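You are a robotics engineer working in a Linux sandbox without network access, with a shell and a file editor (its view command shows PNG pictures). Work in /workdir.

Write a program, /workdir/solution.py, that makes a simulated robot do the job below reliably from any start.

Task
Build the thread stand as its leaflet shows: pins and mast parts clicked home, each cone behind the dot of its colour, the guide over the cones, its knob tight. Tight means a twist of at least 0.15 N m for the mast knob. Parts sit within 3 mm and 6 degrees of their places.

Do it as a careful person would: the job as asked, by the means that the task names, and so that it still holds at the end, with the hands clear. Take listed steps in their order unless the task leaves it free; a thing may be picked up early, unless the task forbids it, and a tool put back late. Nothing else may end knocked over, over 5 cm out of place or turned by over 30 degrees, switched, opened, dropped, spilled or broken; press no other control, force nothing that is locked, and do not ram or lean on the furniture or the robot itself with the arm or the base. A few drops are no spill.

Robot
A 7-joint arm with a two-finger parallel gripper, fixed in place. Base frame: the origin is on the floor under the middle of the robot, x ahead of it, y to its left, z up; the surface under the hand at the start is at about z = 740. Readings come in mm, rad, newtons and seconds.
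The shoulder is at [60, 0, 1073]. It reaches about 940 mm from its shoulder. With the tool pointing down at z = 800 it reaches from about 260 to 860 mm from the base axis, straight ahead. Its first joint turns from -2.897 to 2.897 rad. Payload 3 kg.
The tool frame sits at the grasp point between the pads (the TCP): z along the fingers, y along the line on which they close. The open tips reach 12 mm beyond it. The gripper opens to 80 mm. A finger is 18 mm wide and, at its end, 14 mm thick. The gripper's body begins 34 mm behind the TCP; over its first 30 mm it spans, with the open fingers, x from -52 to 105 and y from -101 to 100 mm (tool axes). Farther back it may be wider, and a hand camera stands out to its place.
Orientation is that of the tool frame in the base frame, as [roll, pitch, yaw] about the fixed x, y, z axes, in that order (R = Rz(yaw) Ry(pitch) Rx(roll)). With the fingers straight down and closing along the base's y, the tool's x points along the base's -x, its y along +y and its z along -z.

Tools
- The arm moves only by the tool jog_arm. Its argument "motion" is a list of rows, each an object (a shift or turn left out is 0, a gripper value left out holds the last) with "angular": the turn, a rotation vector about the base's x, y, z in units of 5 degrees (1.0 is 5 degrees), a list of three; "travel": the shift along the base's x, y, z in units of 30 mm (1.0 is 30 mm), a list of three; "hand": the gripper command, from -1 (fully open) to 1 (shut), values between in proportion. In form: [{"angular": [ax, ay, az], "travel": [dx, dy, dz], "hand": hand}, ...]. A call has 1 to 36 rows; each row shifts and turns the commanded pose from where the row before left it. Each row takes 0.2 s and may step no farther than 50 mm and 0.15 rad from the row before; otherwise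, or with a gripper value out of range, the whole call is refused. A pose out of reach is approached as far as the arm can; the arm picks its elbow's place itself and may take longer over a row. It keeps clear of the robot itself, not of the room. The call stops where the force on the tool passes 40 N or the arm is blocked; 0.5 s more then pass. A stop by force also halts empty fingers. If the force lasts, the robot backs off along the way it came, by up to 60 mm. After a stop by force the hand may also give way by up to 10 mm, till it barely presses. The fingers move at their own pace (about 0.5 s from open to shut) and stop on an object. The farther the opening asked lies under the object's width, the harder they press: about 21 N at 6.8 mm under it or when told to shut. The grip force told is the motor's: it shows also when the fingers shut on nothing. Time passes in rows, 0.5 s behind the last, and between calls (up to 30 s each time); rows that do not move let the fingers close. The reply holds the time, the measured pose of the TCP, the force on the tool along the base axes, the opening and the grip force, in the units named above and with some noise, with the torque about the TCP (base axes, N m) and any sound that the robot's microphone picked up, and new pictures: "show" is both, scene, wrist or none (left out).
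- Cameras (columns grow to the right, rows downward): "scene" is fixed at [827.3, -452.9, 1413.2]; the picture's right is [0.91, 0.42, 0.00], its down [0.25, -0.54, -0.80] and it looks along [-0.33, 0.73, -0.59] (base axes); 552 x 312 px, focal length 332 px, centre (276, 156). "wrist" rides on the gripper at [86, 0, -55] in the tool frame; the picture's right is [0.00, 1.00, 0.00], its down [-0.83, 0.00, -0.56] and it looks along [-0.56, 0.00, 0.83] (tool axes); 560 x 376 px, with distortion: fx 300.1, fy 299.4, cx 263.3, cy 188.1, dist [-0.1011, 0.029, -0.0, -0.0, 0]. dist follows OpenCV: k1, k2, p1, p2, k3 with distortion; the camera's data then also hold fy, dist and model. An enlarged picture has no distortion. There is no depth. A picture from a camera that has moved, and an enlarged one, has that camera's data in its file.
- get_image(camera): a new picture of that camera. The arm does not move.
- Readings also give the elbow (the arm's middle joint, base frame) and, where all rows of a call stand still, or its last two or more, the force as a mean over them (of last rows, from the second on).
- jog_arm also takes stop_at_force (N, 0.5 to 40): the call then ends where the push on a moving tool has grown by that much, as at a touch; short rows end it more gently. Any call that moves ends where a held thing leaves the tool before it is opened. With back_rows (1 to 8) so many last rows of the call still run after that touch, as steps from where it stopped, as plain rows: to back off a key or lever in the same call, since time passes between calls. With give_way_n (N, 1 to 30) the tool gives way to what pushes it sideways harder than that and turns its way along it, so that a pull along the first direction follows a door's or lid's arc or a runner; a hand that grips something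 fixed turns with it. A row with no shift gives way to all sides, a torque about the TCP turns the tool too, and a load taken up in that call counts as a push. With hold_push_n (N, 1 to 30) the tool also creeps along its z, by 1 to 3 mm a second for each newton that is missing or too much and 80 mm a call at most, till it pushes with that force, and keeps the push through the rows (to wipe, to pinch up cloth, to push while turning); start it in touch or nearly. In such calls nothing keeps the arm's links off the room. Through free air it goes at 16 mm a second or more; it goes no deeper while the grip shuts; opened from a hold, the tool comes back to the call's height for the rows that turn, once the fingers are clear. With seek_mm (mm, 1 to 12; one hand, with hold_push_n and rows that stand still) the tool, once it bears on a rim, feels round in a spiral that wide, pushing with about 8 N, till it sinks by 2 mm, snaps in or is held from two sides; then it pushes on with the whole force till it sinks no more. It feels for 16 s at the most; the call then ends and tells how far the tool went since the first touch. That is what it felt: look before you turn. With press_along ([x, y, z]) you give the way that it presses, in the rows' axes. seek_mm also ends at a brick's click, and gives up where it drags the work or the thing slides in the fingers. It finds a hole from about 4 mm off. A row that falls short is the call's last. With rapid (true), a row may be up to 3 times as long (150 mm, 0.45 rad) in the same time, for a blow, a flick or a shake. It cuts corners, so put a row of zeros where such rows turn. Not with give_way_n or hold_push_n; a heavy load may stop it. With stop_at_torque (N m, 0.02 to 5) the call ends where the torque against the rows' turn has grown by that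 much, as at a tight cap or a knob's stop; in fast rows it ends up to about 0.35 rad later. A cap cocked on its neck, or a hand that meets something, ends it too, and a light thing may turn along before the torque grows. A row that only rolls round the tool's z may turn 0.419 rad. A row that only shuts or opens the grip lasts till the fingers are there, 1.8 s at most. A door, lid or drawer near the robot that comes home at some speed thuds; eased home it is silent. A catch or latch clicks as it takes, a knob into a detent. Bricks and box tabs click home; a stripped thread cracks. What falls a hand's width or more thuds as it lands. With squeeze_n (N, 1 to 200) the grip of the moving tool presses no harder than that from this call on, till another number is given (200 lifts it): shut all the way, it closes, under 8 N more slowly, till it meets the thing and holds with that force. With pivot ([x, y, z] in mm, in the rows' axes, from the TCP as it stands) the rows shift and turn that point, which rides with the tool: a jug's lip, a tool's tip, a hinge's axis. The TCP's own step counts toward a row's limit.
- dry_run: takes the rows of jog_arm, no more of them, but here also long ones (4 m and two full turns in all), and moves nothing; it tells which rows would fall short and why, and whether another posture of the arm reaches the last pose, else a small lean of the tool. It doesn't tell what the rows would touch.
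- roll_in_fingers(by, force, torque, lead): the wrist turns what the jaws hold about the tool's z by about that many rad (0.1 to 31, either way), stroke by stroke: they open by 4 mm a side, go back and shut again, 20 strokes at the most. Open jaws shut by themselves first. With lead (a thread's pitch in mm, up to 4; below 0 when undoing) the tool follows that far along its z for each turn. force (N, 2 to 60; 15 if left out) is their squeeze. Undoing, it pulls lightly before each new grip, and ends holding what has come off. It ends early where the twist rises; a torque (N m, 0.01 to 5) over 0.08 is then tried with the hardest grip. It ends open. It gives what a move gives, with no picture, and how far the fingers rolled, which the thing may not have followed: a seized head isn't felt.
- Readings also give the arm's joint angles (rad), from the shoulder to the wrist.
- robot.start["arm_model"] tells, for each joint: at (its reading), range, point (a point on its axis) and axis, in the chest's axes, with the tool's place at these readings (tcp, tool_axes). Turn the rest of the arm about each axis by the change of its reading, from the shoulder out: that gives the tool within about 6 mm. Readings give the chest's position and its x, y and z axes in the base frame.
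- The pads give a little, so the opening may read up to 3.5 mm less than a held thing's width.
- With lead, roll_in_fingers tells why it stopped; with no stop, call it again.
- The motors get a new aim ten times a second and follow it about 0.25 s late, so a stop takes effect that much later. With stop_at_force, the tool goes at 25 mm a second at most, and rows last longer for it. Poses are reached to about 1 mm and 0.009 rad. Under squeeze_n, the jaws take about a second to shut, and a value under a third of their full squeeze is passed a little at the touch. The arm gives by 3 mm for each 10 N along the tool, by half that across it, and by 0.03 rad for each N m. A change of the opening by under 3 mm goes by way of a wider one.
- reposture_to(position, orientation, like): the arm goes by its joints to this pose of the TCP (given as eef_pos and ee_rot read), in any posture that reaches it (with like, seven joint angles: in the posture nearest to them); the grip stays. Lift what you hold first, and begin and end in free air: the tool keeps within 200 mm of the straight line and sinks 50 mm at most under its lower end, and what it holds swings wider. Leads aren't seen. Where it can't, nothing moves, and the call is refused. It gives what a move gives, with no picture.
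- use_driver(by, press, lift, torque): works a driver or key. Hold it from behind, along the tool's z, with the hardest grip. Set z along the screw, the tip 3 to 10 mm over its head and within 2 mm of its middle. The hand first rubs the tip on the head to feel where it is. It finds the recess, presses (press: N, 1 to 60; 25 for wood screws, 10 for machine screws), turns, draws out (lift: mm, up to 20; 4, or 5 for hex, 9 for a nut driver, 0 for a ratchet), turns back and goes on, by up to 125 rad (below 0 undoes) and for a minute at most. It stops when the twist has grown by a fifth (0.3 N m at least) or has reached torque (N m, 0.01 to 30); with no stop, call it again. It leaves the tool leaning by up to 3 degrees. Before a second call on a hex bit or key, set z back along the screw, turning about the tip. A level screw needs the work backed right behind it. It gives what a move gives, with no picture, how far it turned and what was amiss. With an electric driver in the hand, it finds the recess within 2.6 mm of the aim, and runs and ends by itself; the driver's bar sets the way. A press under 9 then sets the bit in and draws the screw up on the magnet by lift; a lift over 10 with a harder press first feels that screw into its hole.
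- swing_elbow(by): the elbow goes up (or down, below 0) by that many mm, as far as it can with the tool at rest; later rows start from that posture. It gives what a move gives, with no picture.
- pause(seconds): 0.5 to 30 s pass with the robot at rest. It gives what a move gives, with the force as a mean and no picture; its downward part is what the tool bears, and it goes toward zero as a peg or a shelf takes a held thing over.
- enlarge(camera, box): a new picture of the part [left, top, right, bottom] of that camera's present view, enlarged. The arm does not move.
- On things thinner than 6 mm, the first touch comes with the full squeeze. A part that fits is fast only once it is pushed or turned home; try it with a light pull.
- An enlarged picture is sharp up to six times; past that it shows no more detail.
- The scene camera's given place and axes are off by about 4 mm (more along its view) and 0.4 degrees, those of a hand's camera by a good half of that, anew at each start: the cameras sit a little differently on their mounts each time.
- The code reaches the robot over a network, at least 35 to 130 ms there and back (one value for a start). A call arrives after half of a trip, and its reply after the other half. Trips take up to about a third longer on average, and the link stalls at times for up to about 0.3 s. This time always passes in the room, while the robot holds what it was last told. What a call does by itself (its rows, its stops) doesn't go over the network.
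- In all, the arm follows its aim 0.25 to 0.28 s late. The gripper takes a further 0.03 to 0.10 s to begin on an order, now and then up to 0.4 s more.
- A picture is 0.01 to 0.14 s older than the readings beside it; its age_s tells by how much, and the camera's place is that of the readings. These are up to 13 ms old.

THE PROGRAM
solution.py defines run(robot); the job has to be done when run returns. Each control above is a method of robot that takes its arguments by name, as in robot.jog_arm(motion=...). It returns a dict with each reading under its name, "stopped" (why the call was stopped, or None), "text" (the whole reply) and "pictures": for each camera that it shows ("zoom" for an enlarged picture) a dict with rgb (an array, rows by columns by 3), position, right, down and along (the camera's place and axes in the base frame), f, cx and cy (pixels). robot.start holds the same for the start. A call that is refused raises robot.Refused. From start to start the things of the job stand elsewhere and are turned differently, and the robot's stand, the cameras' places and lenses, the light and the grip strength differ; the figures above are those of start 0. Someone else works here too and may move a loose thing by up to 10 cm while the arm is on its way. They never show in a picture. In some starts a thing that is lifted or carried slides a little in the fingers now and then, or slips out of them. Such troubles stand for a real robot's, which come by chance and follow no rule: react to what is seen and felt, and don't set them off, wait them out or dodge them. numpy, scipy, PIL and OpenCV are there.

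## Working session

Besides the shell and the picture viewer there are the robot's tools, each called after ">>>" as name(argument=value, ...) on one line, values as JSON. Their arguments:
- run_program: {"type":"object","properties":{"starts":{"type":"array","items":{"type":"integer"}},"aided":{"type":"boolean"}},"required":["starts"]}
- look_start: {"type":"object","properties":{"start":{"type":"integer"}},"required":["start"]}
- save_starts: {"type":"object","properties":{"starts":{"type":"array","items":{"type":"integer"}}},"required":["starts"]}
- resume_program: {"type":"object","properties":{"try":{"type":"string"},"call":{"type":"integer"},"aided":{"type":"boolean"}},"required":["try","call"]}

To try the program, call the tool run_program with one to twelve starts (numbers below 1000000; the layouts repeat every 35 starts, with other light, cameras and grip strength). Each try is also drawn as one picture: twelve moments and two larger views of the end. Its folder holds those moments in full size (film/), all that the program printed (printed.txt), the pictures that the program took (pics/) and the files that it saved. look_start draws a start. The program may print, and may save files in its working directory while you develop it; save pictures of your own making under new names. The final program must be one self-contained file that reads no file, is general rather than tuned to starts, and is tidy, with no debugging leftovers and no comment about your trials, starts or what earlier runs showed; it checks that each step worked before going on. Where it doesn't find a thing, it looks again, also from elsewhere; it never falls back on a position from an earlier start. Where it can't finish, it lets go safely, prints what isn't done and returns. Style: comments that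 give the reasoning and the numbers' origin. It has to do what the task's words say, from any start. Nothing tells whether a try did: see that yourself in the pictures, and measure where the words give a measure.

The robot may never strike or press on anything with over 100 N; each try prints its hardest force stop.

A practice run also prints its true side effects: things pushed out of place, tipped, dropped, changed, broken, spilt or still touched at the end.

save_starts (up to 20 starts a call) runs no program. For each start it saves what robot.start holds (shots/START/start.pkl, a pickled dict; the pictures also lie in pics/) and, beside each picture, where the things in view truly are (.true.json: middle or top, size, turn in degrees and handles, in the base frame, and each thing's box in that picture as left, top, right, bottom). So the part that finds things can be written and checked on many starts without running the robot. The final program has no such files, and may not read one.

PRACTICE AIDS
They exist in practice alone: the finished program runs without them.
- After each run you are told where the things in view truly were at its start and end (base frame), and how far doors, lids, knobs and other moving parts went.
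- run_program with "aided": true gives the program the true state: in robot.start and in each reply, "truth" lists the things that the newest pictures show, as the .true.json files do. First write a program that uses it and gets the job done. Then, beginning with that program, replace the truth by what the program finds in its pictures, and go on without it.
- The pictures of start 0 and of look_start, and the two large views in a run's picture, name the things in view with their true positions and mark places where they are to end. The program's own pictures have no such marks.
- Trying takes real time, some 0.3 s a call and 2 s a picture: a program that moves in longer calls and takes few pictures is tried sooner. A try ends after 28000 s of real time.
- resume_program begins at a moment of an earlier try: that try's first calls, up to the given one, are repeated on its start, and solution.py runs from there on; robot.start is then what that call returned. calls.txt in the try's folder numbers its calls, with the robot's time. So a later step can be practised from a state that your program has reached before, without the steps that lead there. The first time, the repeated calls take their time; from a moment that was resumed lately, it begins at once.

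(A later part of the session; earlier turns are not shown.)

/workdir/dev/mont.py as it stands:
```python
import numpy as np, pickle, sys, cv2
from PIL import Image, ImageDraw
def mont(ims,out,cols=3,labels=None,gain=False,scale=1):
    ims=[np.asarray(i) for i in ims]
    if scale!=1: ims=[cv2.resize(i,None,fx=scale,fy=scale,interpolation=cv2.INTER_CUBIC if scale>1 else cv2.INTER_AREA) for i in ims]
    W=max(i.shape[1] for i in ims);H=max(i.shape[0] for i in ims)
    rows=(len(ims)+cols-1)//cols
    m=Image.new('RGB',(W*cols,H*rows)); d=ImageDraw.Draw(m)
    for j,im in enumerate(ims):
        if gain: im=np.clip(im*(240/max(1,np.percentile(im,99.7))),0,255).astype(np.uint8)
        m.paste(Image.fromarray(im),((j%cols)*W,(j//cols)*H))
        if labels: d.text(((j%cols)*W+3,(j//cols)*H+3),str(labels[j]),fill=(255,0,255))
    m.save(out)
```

```bash
cd /workdir; sed -n 331,612p src/k_job.py
```

```text
        T, quality = max(fits, key=lambda fit: fit[1], default=(None, 0))
        if quality < CONVINCING:
            raise Trouble("it doesn't show on the mast")
        return wrap(bearing(T[:3, 0]) - bearing(bench.plate.T[:3, 0]))

    def square_guide(self, guide, knob):
        """The knob may drag the guide round in its play. If so, slacken it, turn the guide back and tighten again."""
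        arm, bench = self.arm, self.bench

        def reach_for(T, part):
            bench.travel(backed(T, 40), part.width + 14)
            arm.settle(backed(T, 40))
            arm.move(T, step=8, stop_at_force=6)
            arm.settle(T)

        def turn_knob(action):
            reach_for(pose(carry(knob.T, KNOB.grip), tool_axes(bearing(knob.middle - SHOULDER) + 45)), KNOB)
            done = action()
            arm.move(shifted(arm.T, 40 * Z), step=15)
            return done

        # A knob that was slackened in a try that went wrong is tightened before anything else.
        if self.slack:
            self.slack = not turn_knob(arm.tighten)
            return False
        skew = self.skew(guide)
        if abs(skew) < 4:   # of the 6 allowed
            return True
        self.slack = True
        turn_knob(lambda: arm.roll(by=-2))
        # The fingers take the guide's arm between the knob and the bar.
        hold = min((pose((0, -30, 13.5), tool_axes(spin)) for spin in (90, 270)),
                   key=lambda hold: abs(wrist_roll(guide.T @ hold) - 45))
        reach_for(guide.T @ pose(axes=turn(Z, skew)) @ hold, GUIDE)
        arm.grip(0)
        arm.follow([guide.T @ pose(axes=turn(Z, 1.5)) @ hold], step=4, stop_at_torque=0.3)
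        arm.grip(GUIDE.width + 10)
        arm.move(shifted(arm.T, 45 * Z), step=15)
        return False

    # The whole job

    def recover(self, part):
        """After trouble: rise, and if the part has gone, find it."""
        arm, bench = self.arm, self.bench
        arm.at_rest = False
        arm.rest()
        if bench.load and arm.empty:
            part, bench.load, bench.last_seen = bench.load.shape, None, arm.place
        if not bench.load:
            arm.grip(max(arm.opening, part.width + 10))
        if arm.place[2] < BENCH + 300:
            arm.follow([shifted(arm.T, 35 * Z)], step=10)
        arm.unwind()
        if not bench.load:
            for thing in [thing for thing in bench.loose if thing.shape is part]:
                thing.credit -= 1
                if thing.credit <= 0:
                    bench.strike(thing)
            bench.hunt(part)

    def persist(self, part, attempt, times):
        """Repeat an attempt, recovering from each trouble, until it tells that it is done."""
        shaken = False
        for _ in range(times):
            try:
                if shaken:
                    shaken = False
                    self.recover(part)
                if attempt():
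                    return True
            except self.troubles as trouble:
                print(f"{part.name}: {trouble}")
                shaken = True
        return False

    def set_aside(self, seat, *context):
        """Put the load down where it is better placed for its seat."""
        load = self.bench.load
        self.put_down(self.stopovers(Thing(load.shape, self.arm.T @ load.T), seat, *context))

    def fit(self, step):
        """Get a part onto its seat, by way of a stopover if it can't be taken straight there."""
        bench, misses, cornered = self.bench, 0, False

        def attempt():
            nonlocal misses, cornered
            if step.thing in bench.built:
                return True
            if not bench.load:
                thing, seat, grasp = self.choose(step)
                misses, cornered = 0, seat is None
                self.fetch(thing, seat, grasp)
                if seat and seat is not step.seat:
                    self.put_down([seat])
                    return False
            if bench.load.shape is not step.part or bench.dot_of(bench.load) != step.dot:
                self.set_aside(self.outlook(bench.load.shape)[0])
                return False
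            if cornered or misses >= 3 or self.release_plan(step.seat) is None:
                misses = 0
                self.set_aside(step.seat)
                return False
            if misses == 2:
                bench.find_stand()
            misses += 1
            self.seat_load(step, misses - 1)
            return True

        self.avoid, self.reserved = [], []
        if not self.persist(step.part, attempt, 14):
            raise Trouble(f"the {step.part.name} could not be seated")

    def outlook(self, part):
        """The seat of the last part of a kind, and what will stand about when its turn comes."""
        bench = self.bench
        last = max(k for k, step in enumerate(self.steps) if step.part is part)
        later = [step.part for step in self.steps[last + 1:]]
        return self.steps[last].seat, (bench.floors + bench.fixed + [step.thing for step in self.steps[:last]]
                                       + [thing for thing in bench.loose if thing.shape in later])

    def clear_the_way(self, part):
        """Move those parts of a kind to a free place that the growing stand would fence in by their turn."""
        bench = self.bench

        def attempt():
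            seat, by_then = self.outlook(part)
            if bench.load:
                self.set_aside(seat, 4, by_then)
                return False
            for thing in bench.loose:
                if thing.shape is part and not self.plan(thing, seat, 4, by_then) and self.plan(thing, None):
                    for stop in self.stopovers(thing, seat, 4, by_then):
                        grasp = self.plan(thing, stop)
                        if grasp:
                            self.fetch(thing, stop, grasp)
                            self.put_down([stop])
                            return False
            return True

        self.avoid = []
        if not self.persist(part, attempt, part.count + 4) and bench.load:
            raise Trouble(f"the {part.name} could not be put down")

    def drags(self, thing, bearings, margin):
        """Shifts of a part over free and level ground, shortest first."""
        hull, others = carry(thing.T, thing.shape.hull), self.bench.things(but=thing)
        for length, way in lattice((20, 30, 40, 50, 60, 80, 100, 120, 140, 160), bearings):
            drag = turn(Z, way) @ X * length
            steps = np.linspace(0, 1, 12)[1:, None, None] * drag
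            if (not np.ptp(ground((hull + thing.middle) / 2 + steps, self.bench.floors))
                    and min(other.distance(hull + steps + 4 * Z).min() for other in others) > margin):
                yield drag

    def can_drag(self, thing, T, drag, opening):
        """Whether the hand has reach and room for drawing a part along from that tool pose."""
        skin, others = hand_skin(opening), self.bench.things(but=thing)
        return all(reachable(U, 5) and room(U, skin, others) >= 0 for U in between(T, shifted(T, drag), 10)[::-1])

    def coaxings(self, thing):
        """Tool poses with the shut fingertips on top of a part, each with a drag after which it can be taken."""
        part, others = thing.shape, self.bench.things(but=thing)
        along = turn(Z, bearing(thing.T[:3, 2]))
        places = lattice([0, -0.3, 0.3] if thing.toppled else [0], (0, -6, 6), [0]) * (part.height, 1, 0) @ along.T
        places += (*thing.middle[:2], carry(thing.T, part.hull)[:, 2].max())
        touches = []
        for lean, place, by in itertools.product((0, -25, 25, -45), places, range(0, 360, 30)):
            R = along @ tool_axes(by, lean)
            T = pose(place - 12 * R[:, 2] + 9 * abs(R[2, 0]) * Z, R)    # the tips are 12 past the TCP and 18 wide
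            if self.can_drag(thing, T, 40 * Z, 0) and self.can_drag(thing, T, 0 * Z, 0):
                touches.append(T)
        for drag in self.drags(thing, bearing(along[:, 0]) + np.arange(0, 360, 30), -3.5) if touches else ():
            T = next((T for T in touches if self.can_drag(thing, T, drag, 0)), None)
            if T is not None and self.plan(Thing(part, shifted(thing.T, drag)), None, 3, others):
                yield T, drag

    def coax(self, thing):
        """Draw a low part out of its corner by pressing lightly on it."""
        arm = self.arm
        for T, drag in self.coaxings(thing):
            self.bench.travel(shifted(T, 50 * Z), 0)
            arm.settle(shifted(T, 20 * Z))
            arm.touch_down(T, 6)
            arm.follow([shifted(arm.T, drag)], step=6, hold_push_n=3, press_along=[0, 0, -1])
            thing.T, thing.credit = shifted(thing.T, drag), 4
            arm.move(shifted(arm.T, 50 * Z), step=15)
            raise Trouble("it had to be drawn out of its corner")

    def rake_in(self, part):
        """Draw those parts of a kind in that the fingers can't reach well, with a pin put into their bore.

        The last pin serves for this, its rack being out of the hand's way then; it stays in the hand for its own step.
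        """
        arm, bench = self.arm, self.bench

        def rake(thing, seat, by_then):
            bore = Seat(thing, 5 * Z, part.height - 5)
            inward = bearing(SHOULDER - thing.middle) + np.array([0, -20, 20, -40, 40, -60, 60, -80, 80])

            def drags():
                return (drag for drag in self.drags(thing, inward, 3)
                        if self.plan(Thing(part, shifted(thing.T, drag)), seat, 4, by_then))

            if next(drags(), None) is None:
                return False
            if not bench.load:
                options = ((pin, bore, self.plan(pin, bore)) for pin in bench.loose if pin.shape is PIN)
                option = next((option for option in options if option[2]), None)
                if not option:
                    return False
                bench.inspect(thing)
                self.fetch(*option)
            end = self.line_up(bore)
            drag = next((drag for drag in drags() if self.can_drag(thing, end, drag, arm.opening)), None)
            if drag is None:
                raise Trouble("the hand has no room to draw it in")
            if arm.follow([end], step=6, stop_at_force=3) and self.above(bore) > bore.depth - 4:
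                raise Trouble("the pin doesn't go into its bore")
            arm.follow([shifted(arm.T, drag)], step=6, stop_at_force=4)
            thing.T = shifted(thing.T, (arm.place - end[:3, 3]) * (1, 1, 0))
            arm.move(shifted(arm.T, Z * (part.height + 15)), step=8)
            return True

        def attempt():
            seat, by_then = self.outlook(part)
            return not any(rake(thing, seat, by_then) for thing in list(bench.loose)
                           if thing.shape is part and thing.T[2, 2] > 0.99 and not self.plan(thing, seat, 0, by_then)
                           and not self.plan(thing, None, 0, by_then, awkward=True))

        self.persist(part, attempt, 4)

    def leaflet(self):
        """The leaflet's steps in its order. The depths were measured by touch and in pictures."""
        plate = self.bench.plate
        pins = [Step(PIN, Seat(plate, (x, 0, -17.3), 17.3, push=14)) for x in PIN_PLACES]
        mast = Step(MAST, Seat(plate, (0, MAST_ROW, -18), 18, push=16))
        extension = Step(EXTENSION, Seat(mast.thing, 114 * Z, 20, push=16))
        return [*pins,
                *[Step(HOLDER, Seat(pin.thing, 17.3 * Z, 105.7, fall=90)) for pin in pins],
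                *[Step(CONE, Seat(pin.thing, 21.5 * Z, 101.5, fall=36), dot) for dot, pin in enumerate(pins)],
                *[Step(CAP, Seat(pin.thing, 96.5 * Z, 26.5, fall=3)) for pin in pins],
                mast, extension,
                Step(GUIDE, Seat(extension.thing, 94.3 * Z, 19.7, push=6)),
                Step(KNOB, Seat(extension.thing, 108.3 * Z, 5.7, push=4))]

    def build(self):
        self.bench.survey()
        self.steps = self.leaflet()
        for part in HOLDER, CONE, CAP, GUIDE, KNOB:
            self.clear_the_way(part)
        for step in self.steps[:3]:
            self.fit(step)
        for part in HOLDER, CAP:
            self.rake_in(part)
        for step in self.steps[3:]:
            self.fit(step)
        if not self.persist(GUIDE, lambda: self.square_guide(*[step.thing for step in self.steps[-2:]]), 8):
            raise Trouble("the knob is not tight" if self.slack else "the guide is not seen square over the cones")

    def withdraw(self):
        """Put down whatever is still held, and lift the hand clear."""
        arm, bench = self.arm, self.bench
        if bench.load:
            part = bench.load.shape
            places = bench.free_places(part, np.eye(3), bench.things()[2:])
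            stops = [Seat(bench.board, place, 0, fall=6) for place in places]
            if not self.persist(part, lambda: not bench.load or self.put_down(stops), 3):
                # Where it is, then: down until it touches something.
                arm.follow([shifted(arm.T, -250 * Z)], step=8, stop_at_force=3)
                arm.grip(part.width + 10)
        arm.follow([shifted(arm.T, 60 * Z)], step=15)


def run(robot):
    job = Job(robot)
    try:
        job.build()
        print("The thread stand is built.")
    except (*job.troubles, Lost) as trouble:
        left = [step.part.name for step in job.steps if step.thing not in job.bench.built]
        print(f"Not done: {trouble}." + (f" Still to be fitted: {', '.join(left)}." if left else ""))
    job.withdraw()
```

```bash
cd /workdir; cat src/d_arm.py src/h_plan.py
```

```text
class Trouble(Exception):
    """A step went wrong in a way that looking again may mend."""


class Lost(Exception):
    """A part can't be found, however long the hunt."""


SHOULDER = np.array([60.0, 0.0, 1073.0])
FINGERS_DOWN = np.diag([-1.0, 1.0, -1.0])
FOREARM, FOREARM_RADIUS = lattice((0, -50, -100, -150), (-50, 0, 50)), 55


def tool_axes(heading, lean=0.0):
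    """Fingers down and the camera looking along the heading; a lean above 0 tips the fingers that way."""
    return turn(Z, heading) @ turn(Y, -lean) @ FINGERS_DOWN


def wrist_roll(T):
    """How far the hand is turned from facing away from the shoulder; the last joint allows -119 to 209."""
    level = swing(T[:3, 2], -Z) @ T[:3, :3]
    return wrap(bearing(-level[:, 0]) - bearing(T[:3, 3] - SHOULDER) - 45) + 45


def wrist_point(T):
    """Where forearm and wrist meet: by the arm model 207 behind the TCP and 88 off the tool's axis."""
    behind = T[:3, 3] - 207 * T[:3, 2]
    outward = unit((behind - SHOULDER) * (1, 1, 0))
    return behind - 88 * unit(outward - (outward @ T[:3, 2]) * T[:3, 2])


def forearm_axes(wrist, lower=0.0):
    """Along the forearm, turned that many degrees down; to its left; and its underside.

    The forearm is 393 long and the upper arm 327; the elbow is taken to stand straight up.
    """
    x, y, z = wrist - SHOULDER
    level, span = math.hypot(x, y), math.hypot(x, y, z)
    dip = math.acos(min(1.0, (span ** 2 + 393 ** 2 - 327 ** 2) / (2 * 393 * span))) - math.atan2(z, level)
    c, s, x, y = math.cos(dip + math.radians(lower)), math.sin(dip + math.radians(lower)), x / level, y / level
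    return np.array([[c * x, c * y, -s], [-y, x, 0], [-s * x, -s * y, -c]])


def forearm(T):
    wrist = wrist_point(T)
    return wrist + FOREARM @ forearm_axes(wrist)[:2]


def reachable(T, spare=15.0):
    """Whether the arm can put the tool there; spare: mm to keep in hand, and a like share of the joints' range."""
    wrist = wrist_point(T)
    # The arm is straight with its wrist 719 from the shoulder, and folded at 230.
    if not 235 + spare < math.dist(wrist, SHOULDER) < 719 - spare:
        return False
    # The hand has to hang under the fifth joint's axis, which dips 12 degrees more than the forearm.
    # In line with it, the wrist rolls over and ends up against its stops.
    axes = forearm_axes(wrist, 12)
    _, left, under = axes @ T[:3, 2]
    if under < 0.03 + 0.008 * spare + 0.25 * abs(left):
        return False
    rolls = wrist_roll(T), math.degrees(math.atan2(-axes[0] @ T[:3, 1], -axes[0] @ T[:3, 0]))
    return all(abs(wrap(roll - 45)) < 162 - spare / 2 for roll in rolls)


def between(A, B, step):
    """Poses from A to B, a row apart. The hand rolls the way that its last joint allows."""
    headings = [wrist_roll(T) + bearing(T[:3, 3] - SHOULDER) for T in (A, B)]
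    leans = [Rotation.from_matrix(swing(-Z, T[:3, 2])).as_rotvec() for T in (A, B)]
    turning = np.hypot(np.radians(headings[1] - headings[0]), np.linalg.norm(leans[1] - leans[0]))
    count = int(max(np.linalg.norm(B[:3, 3] - A[:3, 3]) / step, turning / min(0.125, step / 100))) + 1
    return [pose(A[:3, 3] + s * (B[:3, 3] - A[:3, 3]),
                 Rotation.from_rotvec(leans[0] + s * (leans[1] - leans[0])).as_matrix()
                 @ tool_axes(headings[0] + s * (headings[1] - headings[0])))
            for s in np.arange(1, count + 1) / count]


class Arm:
    """The robot's controls, in poses."""

    def __init__(self, robot):
        self.robot = robot
        self.mount, self.white, self.leeway = np.zeros(6), None, 0.0
        self.heard = set()      # the sounds of a part going home or coming out, since this was last cleared
        self.note(robot.start)
        self.first = self.T, robot.start["pictures"]["wrist"]
        self.at_rest = True

    def note(self, reply):
        self.reply = reply
        self.T = pose(reply["eef_pos"], Rotation.from_euler("xyz", reply["ee_rot"]).as_matrix())
        self.opening = reply["grip_width"]
        self.heard |= {sound for sound in ("snap", "pop") if sound in reply.get("text", "")}
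        return reply

    @property
    def place(self):
        return self.T[:3, 3]

    @property
    def empty(self):
        """Shut fingers with nothing between them."""
        return self.opening < 3

    def jog(self, rows, **options):
        self.at_rest = False
        return self.note(self.robot.jog_arm(motion=rows, **options))

    def rest(self):
        """The arm creeps by up to 1 mm more after a move; pictures and fine moves wait for that."""
        if not self.at_rest:
            self.note(self.robot.pause(seconds=0.5))
            self.at_rest = True

    def follow(self, poses, opening=None, step=45.0, **options):
        """Go through the poses; give why the arm stopped early, if it did."""
        way = [self.T]
        for goal in poses:
            # The arm follows 0.25 s late: still rows keep it from cutting the corner.
            way += way[-1:] * 2 * (len(way) > 1) + between(way[-1], goal, step)
        rows = [{"travel": list((B[:3, 3] - A[:3, 3]) / 30), "angular": list(rotation(A, B) / 5)}
                for A, B in zip(way, way[1:])]
        if opening is not None:
            rows[0]["hand"] = 1 - opening / 40
        for first in range(0, len(rows), 36):
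            if self.jog(rows[first:first + 36], **options)["stopped"]:
                return self.reply["stopped"]
            goal = way[min(first + 36, len(rows))]
            if "out of reach" in self.reply["text"] and (math.dist(goal[:3, 3], self.place) > 6
                                                         or np.linalg.norm(rotation(self.T, goal)) > 4):
                return "the arm falls short"
        return None

    def move(self, *poses, **options):
        stopped = self.follow(poses, **options)
        if stopped:
            raise Trouble(stopped)

    def settle(self, T, within=0.6, point=np.zeros(3)):
        """Correct until a point riding with the tool is level with its place; each move errs by about 1 mm."""
        for _ in range(5):
            self.rest()
            off = carry(T, point) - carry(self.T, point)
            askew = np.linalg.norm(rotation(self.T, T)) > 0.7
            if np.linalg.norm(off[:2]) < within and abs(off[2]) < within + 0.7 and not askew:
                return
            if askew:
                self.move(T, step=20)
            else:
                self.move(shifted(self.T, off), step=20)

    def tidy_posture(self):
        """Move by move the elbow drifts sideways and the shoulder winds up, till a joint is at its stop."""
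        outward, left, _ = forearm_axes(wrist_point(self.T))
        if abs((self.reply["elbow"] - SHOULDER) @ left) > 60:
            self.at_rest = False
            self.note(self.robot.swing_elbow(by=150))
        first, second = np.degrees(self.reply["joint angles"][:2])
        # With the upper arm upright, the first and third joints turn against each other and the hand stays put.
        if abs(wrap(first - bearing(outward))) > 35 and abs(second) < 12:
            self.reposture(self.T)

    def unwind(self):
        """Should the wrist or the shoulder have rolled over after all, set them right, high above the bench."""
        first, _, _, _, fifth, sixth, _ = np.degrees(self.reply["joint angles"])
        heading = bearing(self.place - SHOULDER)
        if abs(wrap(first - heading)) > 100 or abs(fifth) > 100 or sixth < -10:
            self.follow([shifted(self.T, Z * max(0, BENCH + 440 - self.place[2]))])
            if self.place[2] > BENCH + 340:
                self.reposture(pose(SHOULDER + turn(Z, heading) @ (520, 0, 100), tool_axes(heading)))

    def reposture(self, T):
        """Go there by the joints, to the posture with the elbow up and the wrist unrolled."""
        usual = np.radians([bearing(wrist_point(T) - SHOULDER), 0, 0, 115, 0, 70, -wrist_roll(T)])
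        self.at_rest = False
        self.note(self.robot.reposture_to(position=list(T[:3, 3]), like=list(usual),
                                          orientation=list(Rotation.from_matrix(T[:3, :3]).as_euler("xyz"))))

    def grip(self, opening):
        self.jog([{"hand": 1 - min(opening, 80) / 40}])

    def touch_down(self, T, beyond):
        """Sink to a pose, or up to that far beyond it, till the tool touches something; slowly near the end."""
        if not self.follow([shifted(T, 8 * Z)], step=8, stop_at_force=3):
            self.follow([shifted(T, -beyond * Z)], step=2.5, stop_at_force=3)

    def press(self, force, rows=10, **options):
        """Creep straight down until the tool pushes with that force."""
        self.jog([{}] * rows, hold_push_n=force, press_along=[0, 0, -1], **options)

    def roll(self, by, **options):
        """Turn the knob between the fingers; its stud is 5 thick, an M5 with a pitch of 0.8."""
        return self.note(self.robot.roll_in_fingers(by=by, force=20, lead=0.8 * np.sign(by), **options))

    def tighten(self):
        """Turn till the twist is well over the 0.15 N m asked for; give the angle that took, 0 if it never is."""
        rolled = 0.0
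        for _ in range(5):
            rolled += abs(self.roll(31, torque=0.25)["fingers rolled"])
            if self.reply["stopped"]:
                return max(rolled, 0.01) * ("torque asked for" in self.reply["stopped"])
        return 0.0

    def camera(self, T=None):
        """The hand camera as it is with the tool at T."""
        camera = Camera(self.first[1], self.mount)
        motion = (self.T if T is None else T) @ np.linalg.inv(self.first[0])
        camera.eye, camera.axes = carry(motion, camera.eye), motion[:3, :3] @ camera.axes
        return camera

    def look(self, points=None, screen=()):
        """A hand camera picture, enlarged (sharp up to six times) to just hold the points."""
        self.rest()
        if points is None:
            picture = self.robot.get_image(camera="wrist")["pictures"]["wrist"]
        else:
            camera = self.camera()
            pixels = np.clip(camera.project(points), 0, camera.size)
            low, high = pixels.min(0), pixels.max(0)
            half = camera.size / 2 * np.clip(((high - low) / camera.size).max(), 1 / 6, 1)
            middle = np.clip((low + high) / 2, half, camera.size - half)
            box = np.r_[middle - half, middle + half]
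            picture = self.robot.enlarge(camera="wrist", box=[float(v) for v in box])["pictures"]["zoom"]
        view = View(picture, self.mount, self.T, self.opening)
        view.white, view.leeway, view.screen = self.white, self.leeway, list(screen)
        return view

    def facing(self, target, heading, dip, distance):
        """The tool pose at which the camera looks at the target along a heading, dip degrees down."""
        T = pose(axes=tool_axes(heading, 55.8 - dip))   # the camera dips 55.8 with the fingers straight down
        camera = self.camera(T)
        return shifted(T, target - distance * camera.axes[:, 2] - camera.eye)


def around(shape, T, margin):
    """The corners of a part's box, with a margin."""
    return carry(T, lattice(*zip(shape.low - margin, shape.high + margin)))


class Seat:
    """Where a part belongs.

    on: the thing that takes it; offset: its final place in that thing's frame; depth: how far above that
    it first meets the thing; push: the force that seats it; fall: how far it may slide by itself, down a pin.
    """

    def __init__(self, on, offset, depth, push=0.0, fall=0.0, axes=np.eye(3)):
        self.on, self.offset, self.depth, self.push, self.fall = on, pose(offset, axes), depth, push, fall

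    @property
    def T(self):
        return self.on.T @ self.offset


class Step:
    """One part of the stand: its seat, the part as it will sit there, and for a cone the dot it goes behind."""

    def __init__(self, part, seat, dot=None):
        self.part, self.seat, self.dot = part, seat, dot
        self.thing = Thing(part, seat.T, 0.5)


def spins(part):
    return range(0, 360, 360 // part.sides if part.sides else 15)


class Grasp:
    """A tool pose that takes a part.

    way: what tells apart the holds that it gives; aside: how far the closing fingers first drag the part,
    as a vector; span: the opening that the part just fills; grounded: whether the tips are set on the ground
    before they close.
    """

    def __init__(self, T, cost, way, aside, span, grounded):
        self.T, self.cost, self.way, self.aside, self.span, self.grounded = T, cost, way, aside, span, grounded
        self.opening = None


def on_pad(T, line):
    """For how many mm a line of points on a part, 1 mm apart, lies against the pads."""
    points = (line - T[:3, 3]) @ T[:3, :3]
    return ((np.abs(points[:, 0]) < 9) & (np.abs(points[:, 2] - 1.5) < 10.5)).sum()


def grasps(thing, floors, awkward):
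    """The ways to take a part; upright and deep is cheap.

    Awkward ones are for a part that is fenced in or at the end of the reach: the hand may then be
    canted, stand beside the part, take it by its top and stretch out almost fully.
    """
    part = thing.shape
    line = carry(thing.T, lattice([part.grip[0]], [part.grip[1]], np.arange(0.5, part.height)))
    if thing.toppled:
        most = 95 if part is HOLDER else 180    # beyond that the fingers would close on its flange
        pitches = range(-most, most + 1, 10 if awkward else 5)
        rises = range(0, 25 - int(part.grip[2]), -15) if part in SLIM else [0]    # anywhere along it
        cants, offsets = ((0, -15, 15, -30, 30), (0, -15, 15)) if awkward else ([0], [0])
    elif awkward:
        pitches, rises, cants, offsets = range(-35, 36, 5), (0, 5, 10), range(-20, 21, 5), (0, -10, 10, -20, 20)
    else:
        pitches, rises, cants, offsets = range(-70, 71, 5), [0], [0], [0]
    for spin, pitch, cant in itertools.product((90, 270) if part is GUIDE else spins(part), pitches, cants):
        R = thing.T[:3, :3] @ turn(Z, spin) @ turn(X, cant) @ tool_axes(0, pitch)
        tilt, sideways = angle(R[:, 2], -Z), abs(90 - angle(R[:, 1], Z))
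        if tilt > 62 or sideways > 25:
            continue
        flank = thing.T[:3, :3] @ turn(Z, spin) @ Y * part.width / 2
        for rise, offset in itertools.product(rises, offsets):
            # The hand pitches about the lower half of its pads, and rises till its tips clear the ground.
            aside = offset * unit(flank * (1, 1, 0))
            T = pose(carry(thing.T, part.grip + (rise - 6) * Z) - 6 * R[:, 2] + aside, R)
            if not reachable(T, 5 if awkward else 15):
                continue
            spread = part.width / 2 + np.linspace(0, 21 + abs(offset), 4)
            tips = carry(T, lattice((-9, 0, 9), np.r_[spread, -spread], [12]))[:, None] + lattice((-3, 3), (-3, 3), [0])
            lift = (ground(tips, floors) + 2.0 - tips[..., 2]).max()
            T = shifted(T, Z * max(0.0, lift))
            # A thin thing that lies flat is only caught with the tips set on the ground.
            grounded = part in SLIM and lift > 0
            contact = min(on_pad(shifted(T, -2 * grounded * Z), line + by)
                          for by in (aside + flank, aside - flank, -np.sign(offset) * flank))
            if contact >= 5 + 3 * grounded:
                # A part that points away from the camera hides its own foot and its seat.
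                cost = (0.6 * abs(pitch) + 1.5 * max(0, -20 - pitch) + 0.5 * tilt + sideways + 0.4 * max(0, -rise)
                        + 4 * max(0, 10 - contact) + 0.4 * abs(offset) + 8 * (not reachable(T, 9)))
                skew = abs(cant) * thing.toppled    # the closing fingers turn it by that much
                yield Grasp(T, cost + skew, (spin if part is GUIDE else 0, pitch, rise), aside,
                            part.width + 2 * abs(offset) + 0.45 * skew, grounded)


def releases(load, seat):
    """The tool poses that put the load on its seat, each with a cost."""
    part = load.shape
    for spin in spins(part):
        T = seat.T @ pose(axes=turn(Z, spin)) @ np.linalg.inv(load.T)
        yield 0, T
        if part in SQUAT and seat.on.shape is BOARD and angle(T[:3, 2], -Z) > 22:
            # It may be set on its rim, tipped by up to 24 degrees so as to spare the hand as much: it falls flat.
            for by in 12, 24:
                U = pose(axes=turn(np.cross(Z, T[:3, 2]), by) @ T[:3, :3])
                flat, tipped = (carry(V @ load.T, part.hull) for V in (T, U))
                yield by / 2, shifted(U, (flat - tipped)[tipped[:, 2].argmin()])


def plan_release(load, seat, things, roll):
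    """The best (cost, tool pose) at which to let go of the load at its seat, or None."""
    part = load.shape
    if part is KNOB and seat.push and angle(load.T[:3, 2], -Z) > 8:
        return None    # it is turned about the tool's axis
    skin = hand_skin(part.width + 10)
    options = []
    for cost, T in releases(load, seat):
        if reachable(T) and reachable(shifted(T, Z * (seat.depth + 40))):
            # Room to roll either way is worth more than a short way; the knob needs it for its strokes.
            options.append((cost + 0.02 * abs(wrist_roll(T) - roll) + 0.2 * max(0, abs(wrist_roll(T) - 45) - 110), T))
    best = None
    for cost, T in sorted(options, key=lambda option: option[0]):
        lowest = None
        for fall in np.arange(seat.fall, -1, -3.0):
            if not best or cost + 0.3 * fall < best[0]:
                spare = room(shifted(T, Z * fall), skin, things)
                if spare < 0:
                    break
                lowest = cost + 0.3 * fall + (0 if seat.fall > 5 else max(0, 4 - spare)), shifted(T, Z * fall)
        if lowest and (not best or lowest[0] < best[0]) and all(
                room(shifted(T, Z * up), skin, things) >= 0 for up in np.arange(seat.fall + 15, seat.depth + 40, 15)):
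            best = lowest
    return best


APPROACH = 55.0   # the hand's last look is from this far back along its fingers


def backed(T, by=APPROACH):
    return shifted(T, -by * T[:3, 2])


def plan_grasp(thing, seat, floors, others, roll, avoid=(), least=0.0, awkward=False):
    """The best grasp from which a part can be put on a seat (if one is given), or None.

    avoid: tool poses that have failed; least: the room that the hand must have to spare.
    """
    part = thing.shape
    options = list(grasps(thing, floors, awkward))
    for grasp in options:
        failed = any(np.abs(grasp.T - bad)[:3, :3].max() < 0.3 for bad in avoid)
        grasp.cost += 0.03 * abs(wrist_roll(grasp.T) - roll) + 30 * failed
    ends, best, best_cost = {}, None, np.inf
    for grasp in sorted(options, key=lambda grasp: grasp.cost):
        T = grasp.T
        way = [T] + [backed(T, by) for by in (15, 35, APPROACH)] + [shifted(T, Z * up) for up in (20, 40)]
        if grasp.cost >= best_cost:
            break
        if not all(reachable(U, 5) for U in way):
            continue
        dragged = carry(thing.T, part.hull) + grasp.aside + 2 * Z
        if grasp.aside.any() and any(other.distance(dragged).min() < 0 for other in floors + others):
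            continue
        for gap, penalty in ((14, 0), (8, 8)):
            opening = min(80, round(grasp.span + gap))
            skin = hand_skin(opening)
            if room(T, skin, others) < least or room(T, skin, [Thing(part, thing.T)] + floors) < 0:
                continue
            spare = min(room(U, skin, others) for U in way)
            cost = grasp.cost + penalty + 2.5 * max(0, 8 - spare)
            if spare < least or cost >= best_cost:
                continue
            if seat:
                if grasp.way not in ends:
                    ends[grasp.way] = plan_release(Thing(part, np.linalg.inv(T) @ thing.T), seat, floors + others, roll)
                cost += ends[grasp.way][0] if ends[grasp.way] else np.inf
            if cost < best_cost:
                best, best_cost, grasp.opening = grasp, cost, opening
    return best
```

```bash
cd /workdir; cat /tmp/p4.py; cat dev/hooks.py; cat dev/dv.py; cat /tmp/h1.py
```

```text
exec(open('/workdir/dev/dv.py').read())
class FA:
    T=pose((500,0,1100),FINGERS_DOWN); opening=80
def job_at(R,i):
    e=R.log[i]; j=Job.__new__(Job); j.arm=FA(); j.bench=b=Bench(j.arm); j.avoid=[]; j.reserved=[]; j.troubles=(Trouble,)
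    b.frame=R.frame; b.floors=fl=[ut(t) for t in e['floors']]; b.board,b.plate=fl[1],fl[2]
    th=ut(e['thing'])
    for t in [th]+[ut(t) for t in e['others']]:
        if t.shape in PARTS: (b.built if t.doubt==.5 else b.loose).append(t)
        elif t.shape not in (PLATE,BOARD,PIN_RACK,MAST_RACK) and abs(t.shape.low[0]+212)<1: b.fixed.append(t)
    j.steps=j.leaflet(); return j,th,e["seat"] and useat(e["seat"])
def one(a):
    s,i=a; R=Run('022_start%d'%s); j,th,seat=job_at(R,i); t=time.time(); rel=lambda p:carry(np.linalg.inv(R.frame),p).round(); n=0
    for thing,st,g in j.moves([th],seat):
        n+=1
        if g: break
    print(s,i,th.shape.name,rel(th.middle),n,'%.0fs'%(time.time()-t),*(('NONE',) if not g else ('seat' if st is seat else ('stop',rel(st.T[:3,3]),round(angle(st.T[:3,2],Z))),g.way,g.grounded,'tilt %.0f'%angle(g.T[:3,2],-Z))),flush=True)
from multiprocessing import Pool
if __name__=='__main__':
  with Pool(2) as p: p.map(one,[(1,13),(1,36),(1,82),(1,118),(2,13),(2,37),(2,59),(3,42),(3,79),(5,13),(5,44),(5,66),(5,105)],1)
# ---- development logging ----
import pickle, time as _time, traceback
_print=print; _TR=[]
def print(*a):
    if not _TR: _TR.append(open('trace.txt','w'))
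    _print(*a,file=_TR[0],flush=True)
    if not str(a[0]).startswith(('  [','==')): _print(str(a[0])[:70],*a[1:])
_LOG=[]; _PICS={}; _JOB=[None]
np.set_printoptions(precision=1,suppress=True,linewidth=200)
def _pv(v):
    if '_n' not in v.picture:
        v.picture['_n']=len(_PICS); _PICS[len(_PICS)]=1
        p=dict(v.picture); p['rgb']=cv2.imencode('.png',np.ascontiguousarray(v.rgb))[1]
        with open('pics.pkl','ab') as f: pickle.dump((p,cv2.imencode('.png',v.clear)[1]),f)
    return dict(pic=v.picture['_n'],eye=v.eye,axes=v.axes,white=v.white,screen=[_pt(t) for t in v.screen])
def _name(sh):
    for n in 'PIN HOLDER CONE CAP MAST EXTENSION GUIDE KNOB PLATE BOARD LEAFLET PIN_RACK MAST_RACK'.split():
        if globals()[n] is sh: return n
    return sh.boxes[0]
def _pt(t): return (_name(t.shape),t.T.copy(),t.doubt,t.hue)
def _say(*a): print('  [%d %.0fs]'%(_N[0],_JOB[0].arm.reply['time']),*a)
def _rel(p): return carry(np.linalg.inv(_JOB[0].bench.frame),p)
_VERB=False; _TRUTH=[]; _JOINTS=[]; CPU_LIMIT=1100
def _true(shape,middle):
    if not _TRUTH: return None
    key={'pin':'pin','cone holder':'holder','cone':'thread cone','cap':'cap','black mast':'black mast','mast extension':'extension','guide':'guide','knob':'knob'}[shape.name]
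    c=[t for n,tr in _TRUTH[-2:][::-1] if n>=_N[0]-1 for t in tr if key in t['name']]
    if not c: return None
    t=min(c,key=lambda t:round(np.linalg.norm(t['centre']-middle)/3))
    return t if np.linalg.norm(t['centre']-middle)<40 else None
_N=[0]; _Q=[0]
_refine=refine
def refine(shape,T,views,slack,**k):
    r=_refine(shape,T,views,slack,**k); _Q.append(r[1])
    if slack[2]==0.05:
        _LOG.append(dict(k='target',n=_N[0],shape=_name(shape),T0=T.copy(),T=r[0],q=r[1],views=[_pv(v) for v in views]))
        _say('target',len(_LOG)-1,_name(shape),r[0][:3,3]-T[:3,3],'q%.2f'%r[1])
    return r
_locate=locate
_QUIET=[0]
def locate(thing,views,*a,**k):
    T,q=_locate(thing,views,*a,**k)
    if _QUIET[0]: _QUIET.append(q); return T,q
    _LOG.append(dict(k='locate',n=_N[0],shape=_name(thing.shape),T0=thing.T.copy(),T=T,q=q,views=[_pv(v) for v in views]))
    _say('locate',len(_LOG)-1,_name(thing.shape),len(views),'q%.2f'%q,_rel(T[:3,3]),'d',T[:3,3]-thing.T[:3,3],'tilt %.1f'%angle(T[:3,2],Z),*_vs(thing.shape,T,np.eye(3)))
    return T,q
def _vs(shape,T,R):
    m=carry(T,shape.middle); t=_true(shape,m); _LOG[-1]['true']=t
    return () if t is None else ('TRUE',(t['centre']-m)@R,t['tilt'],t.get('yaw'),'y%.0f'%bearing(T[:3,2]))
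_held=held
def held(load,tool,views):
    _Q[:]=[0]; T=_held(load,tool,views)
    _LOG.append(dict(k='held',n=_N[0],shape=_name(load.shape),T0=load.T.copy(),T=T,tool=tool.copy(),q=list(_Q),views=[_pv(v) for v in views]))
    _say('held',len(_LOG)-1,'q%d/%d'%(100*_Q[1],100*max(_Q)),*(('NONE',) if T is None else ('foot',T[:3,3],'d',T[:3,3]-load.T[:3,3],'turn %.1f'%angle(T[:3,2],load.T[:3,2]))),'w%.1f'%_JOB[0].arm.opening,*_vs(load.shape,tool@(load.T if T is None else T),tool[:3,:3]))
    return T
_discover=discover
def discover(part,views,spots,floors,known,count,toppled=False,phantoms=()):
    t=_time.time(); kn=[_pt(x) for x in known]; _QUIET[:]=[1]; r=_discover(part,views,spots,floors,known,count,toppled,phantoms); qs=sorted(_QUIET[1:])[::-1][:count+3]; _QUIET[:]=[0]
    if count>0:
        _LOG.append(dict(k='discover',n=_N[0],shape=_name(part),views=[_pv(v) for v in views],spots=spots,floors=[_pt(x) for x in floors],known=kn,count=count,toppled=toppled,found=[_pt(x) for x in r]))
        _say('discover',len(_LOG)-1,part.name,toppled,'%d/%d'%(len(r),count),[(*_rel(x.middle).round().astype(int).tolist(),round(angle(x.T[:3,2],Z))) for x in r],[round(100*q) for q in qs],'%.0fs'%(_time.time()-t))
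    return r
_plan_grasp=plan_grasp
def plan_grasp(thing,seat,floors,others,roll,avoid=(),least=0.0,awkward=False):
    t=_time.time(); r=_plan_grasp(thing,seat,floors,others,roll,avoid,least,awkward)
    if r and _DROP['step']<0 and thing.doubt and seat and seat.on.shape is not HOLDER and seat.on.shape is not BOARD: return r
    _LOG.append(dict(k='plan',n=_N[0],thing=_pt(thing),seat=seat and (_pt(seat.on),seat.offset,seat.depth,seat.push,seat.fall),floors=[_pt(x) for x in floors],others=[_pt(x) for x in others],roll=roll,r=r and (r.T,r.opening),least=least,awkward=awkward))
    _say('plan',len(_LOG)-1,thing.shape.name,least,'AWK' if awkward else '',seat and _name(seat.on.shape),*(('NONE',) if not r else ('roll %.0f tilt %.0f side %.0f pitch %.0f open %.0f'%(wrist_roll(r.T),angle(r.T[:3,2],-Z),90-angle(r.T[:3,1],Z),r.way[1],r.opening),)),'%.1fs'%(_time.time()-t))
    return r
_press=Arm.press
def _p(self,force,**k):
    _press(self,force,**k); L=_JOB[0].bench.load
    _say('press',force,k,self.heard or '','foot',_rel((self.T@L.T if L else self.T)[:3,3]),'F',np.array(self.reply['wrist_force']),self.reply['stopped'] or '')
Arm.press=_p
class _Robot:
    def __init__(s,r): s._r=r; s.start=r.start; s.Refused=r.Refused
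    def __getattr__(s,n):
        f=getattr(s._r,n)
        def g(**k):
            r=f(**k); _N[0]+=1
            t=r.get('text','')
            if r.get('truth') and n in ('enlarge','get_image'): _TRUTH.append((_N[0],r['truth']))
            if 'joint angles' in r: _JOINTS.append((_N[0],r['eef_pos'],r['ee_rot'],r['joint angles']))
            if n in ('swing_elbow','reposture_to') and _VERB: _say(n,'%.1fs'%(r['time']-_JOB[0].arm.reply['time']),np.array(r['eef_pos'])-_JOB[0].arm.place,np.round(_JOINTS[-2][3],2).tolist(),np.round(r['joint angles'],2).tolist())
            if 'out of reach' in t: _say('SHORT',t[t.find('out of reach')+48:].split('\n')[0][:150],np.round(r['joint angles'],2).tolist())
            if _time.process_time()>CPU_LIMIT: raise RuntimeError('dev cpu limit')
            if r.get('stopped') or 'heard' in t or n=='roll_in_fingers':
                _say('!',n,r.get('stopped'),t[t.find('heard'):][:60].split('\n')[0] if 'heard' in t else '','at',np.array(r.get('eef_pos',[])),'F',np.array(r.get('wrist_force',[])),'w',r.get('grip_width'),r.get('fingers rolled',''))
            return r
        return g
_init=Job.__init__
def _i(self,robot): _init(self,robot); _JOB[0]=self
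Job.__init__=_i
_fit=Job.fit
def _f(self,step):
    _DROP['step']=self.steps.index(step)
    if STOP_AFTER and len(self.bench.built)>=STOP_AFTER: raise Trouble('dev stop')
    return r
_skew=Job.skew
def _s(self,g):
    r=_skew(self,g); _say('skew %.1f'%r,'q%.2f'%max(_Q[-4:]),[(t['yaw'],t['tilt']) for n,x in _TRUTH[-1:] for t in x if 'guide' in t['name']]); return r
Job.skew=_s
_DROP={'step':-1,'done':set(),'armed':False}
DROPS=()
_line_up=Job.line_up
def _l(self,seat):
    _DROP['armed']=_DROP['step'] in DROPS and _DROP['step'] not in _DROP['done']
    return _line_up(self,seat)
Job.line_up=_l
_jog=Arm.jog
def _j(self,rows,**k):
    if _DROP['armed'] and len(rows)>2:
        _DROP['armed']=False; _DROP['done'].add(_DROP['step'])
        rng=np.random.default_rng(int(abs(self.place).sum()*100))
        n=int(rng.integers(1,max(2,int(len(rows)*DROP_SHARE))))
        _jog(self,rows[:n],**k)
        if DROP_TILT:
            w=turn(Z,rng.uniform(0,360))@X*DROP_TILT/40
            _jog(self,[{'angular':list(w),'travel':[0,0,.1]}]*8)
        _jog(self,[{'hand':1-(self.opening+8)/40}]); _jog(self,[{'hand':1}])
        _say('DEV DROP row',n,'of',len(rows),_rel(self.place))
        self.reply=dict(self.reply,stopped='the held thing left the tool'); return self.reply
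    return _jog(self,rows,**k)
Arm.jog=_j
DROP_SHARE=0.8; DROP_TILT=0; ONLY=()
_build=Job.build
def _b(self):
    if not ONLY: return _build(self)
    self.bench.survey(); self.steps=self.leaflet()
    for k in ONLY: self.fit(self.steps[k])
Job.build=_b
Job.fit=_f
STOP_AFTER=0
_run=run
def run(robot):
    try: _run(_Robot(robot))
    except Exception: print('CRASH',traceback.format_exc())
    j=_JOB[0]
    pickle.dump(dict(joints=_JOINTS,truth=_TRUTH,frame=j.bench.frame,log=_LOG,mount=j.arm.mount,plate=j.bench.plate and j.bench.plate.T,things=[_pt(t) for t in j.bench.things()]),open('log.pkl','wb'))
import sys,pickle,glob,json,time; sys.path.insert(0,'/workdir/dev')
import os
os.system("rm -f /workdir/pics/a.png")
from mont import mont
for f in sorted(glob.glob('/workdir/src/[a-y]*.py')): exec(compile(open(f).read(),f,'exec'))
np.set_printoptions(precision=2,suppress=True,linewidth=170)
def uv(u,v,z): return np.array([(u+v)*.70711,(v-u)*.70711,z])
def touv(p): return np.round([(p[0]-p[1])*.70711,(p[0]+p[1])*.70711,p[2]],2)
def toolpose(r): return pose(r['eef_pos'],Rotation.from_euler('xyz',r['ee_rot']).as_matrix())
def draw(view,items,up=1,crop=None):
    im=np.clip(view.rgb*(235/max(1,np.percentile(view.rgb,99.7))),0,255).astype(np.uint8)
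    im=cv2.resize(im,None,fx=up,fy=up,interpolation=cv2.INTER_CUBIC)
    for sh,T in items:
        _,px,_=view.outline(sh,T)
        for q,s in zip(px,view.shows(px)):
            if np.abs(q).max()<5000: cv2.circle(im,tuple(np.round(((q+.5)*up-.5)*16).astype(int)),14,(255,0,0) if s else (0,160,255),-1,cv2.LINE_AA,4)
    return im
def load(run):
    L=pickle.load(open(f'/workdir/runs/{run}/log.pkl','rb'))
    return L,{t:[View(p,L['mount'],T,o) for tag,p,T,o in L['log'] if tag==t] for t in ('first','cal','survey')}
STARTS=(2,4,5,7,9,10,11,13,15,16,17,19)
def truth(s):
    out={}
    for f in glob.glob(f'/workdir/shots/{s%35}/pics/*.true.json'):
        for t in json.load(open(f))['things']: out[(t['name'],tuple(t['centre']))]=t
    return list(out.values())
def prep(s,run='011'):
    L,V=load(f'{run}_start{s}'); P=L['plate']
    extra=[v for v in V['survey']+V['first'] if v.shows(v.project(carry(P,PLATE.creases[:,:3]))).mean()>.8]
    m,P=calibrate(V['cal']+extra,P)
    views=V['survey']+V['first']
    white=colours(carry(P,lattice(np.arange(-120,121,20),[25],[0])),views)
    for v in views+V['cal']: v.remount(m); v.white=white
    return P,views,V['cal']
def ut(t):
    n,T,d,h=t; th=Thing(globals()[n] if isinstance(n,str) else Shape(boxes=[n],edged=False),T,d); th.hue=h; return th
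class Run:
    def __init__(s,name):
        s.__dict__.update(pickle.load(open(glob.glob(f'/workdir/runs/{name}/log.pkl')[0],'rb')))
        if not hasattr(s,'pics'):
            s.pics=[]; f=open(glob.glob(f'/workdir/runs/{name}/pics.pkl')[0],'rb')
            while f.peek(1): s.pics.append(pickle.load(f))
    def view(s,d):
        p,c=s.pics[d['pic']]; p=dict(p); p['rgb']=cv2.imdecode(p['rgb'],1)
        v=View(p,np.zeros(6)); v.eye,v.axes,v.white=d['eye'],d['axes'],d['white']; v.clear=cv2.imdecode(c,0); v.screen=[ut(t) for t in d['screen']]
        return v
    def views(s,i): return [s.view(d) for d in s.log[i]['views']]
    def ims(s,i,up=1):
        e=s.log[i]; sh=globals()[e['shape']]
        if e['k']=='discover': return [draw(v,[(sh,t[1]) for t in e['found']],up) for v in s.views(i)]
        T=e['T'] if e['T'] is not None else e['T0']
        if e['k']=='held': T=e['tool']@T
        return [draw(v,[(sh,T)],up) for v in s.views(i)]
def show(name,idx,cols=3,scale=1):
    R=Run(name); ims=[];lab=[]
    for i in idx:
        x=R.ims(i); ims+=x; lab+=['%d %s %s'%(i,R.log[i]['k'],'NONE' if R.log[i].get('T',0) is None else '')]*len(x)
    mont(ims,'/workdir/pics/a.png',cols,lab,scale=scale)
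def useat(s): on,off,depth,push,fall=s; S=Seat(ut(on),off[:3,3],depth,push,fall); return S
ONLY=(0,1,2,3); DROPS=(0,1,2,3); DROP_TILT=0; DROP_SHARE=0.9; CPU_LIMIT=480
```

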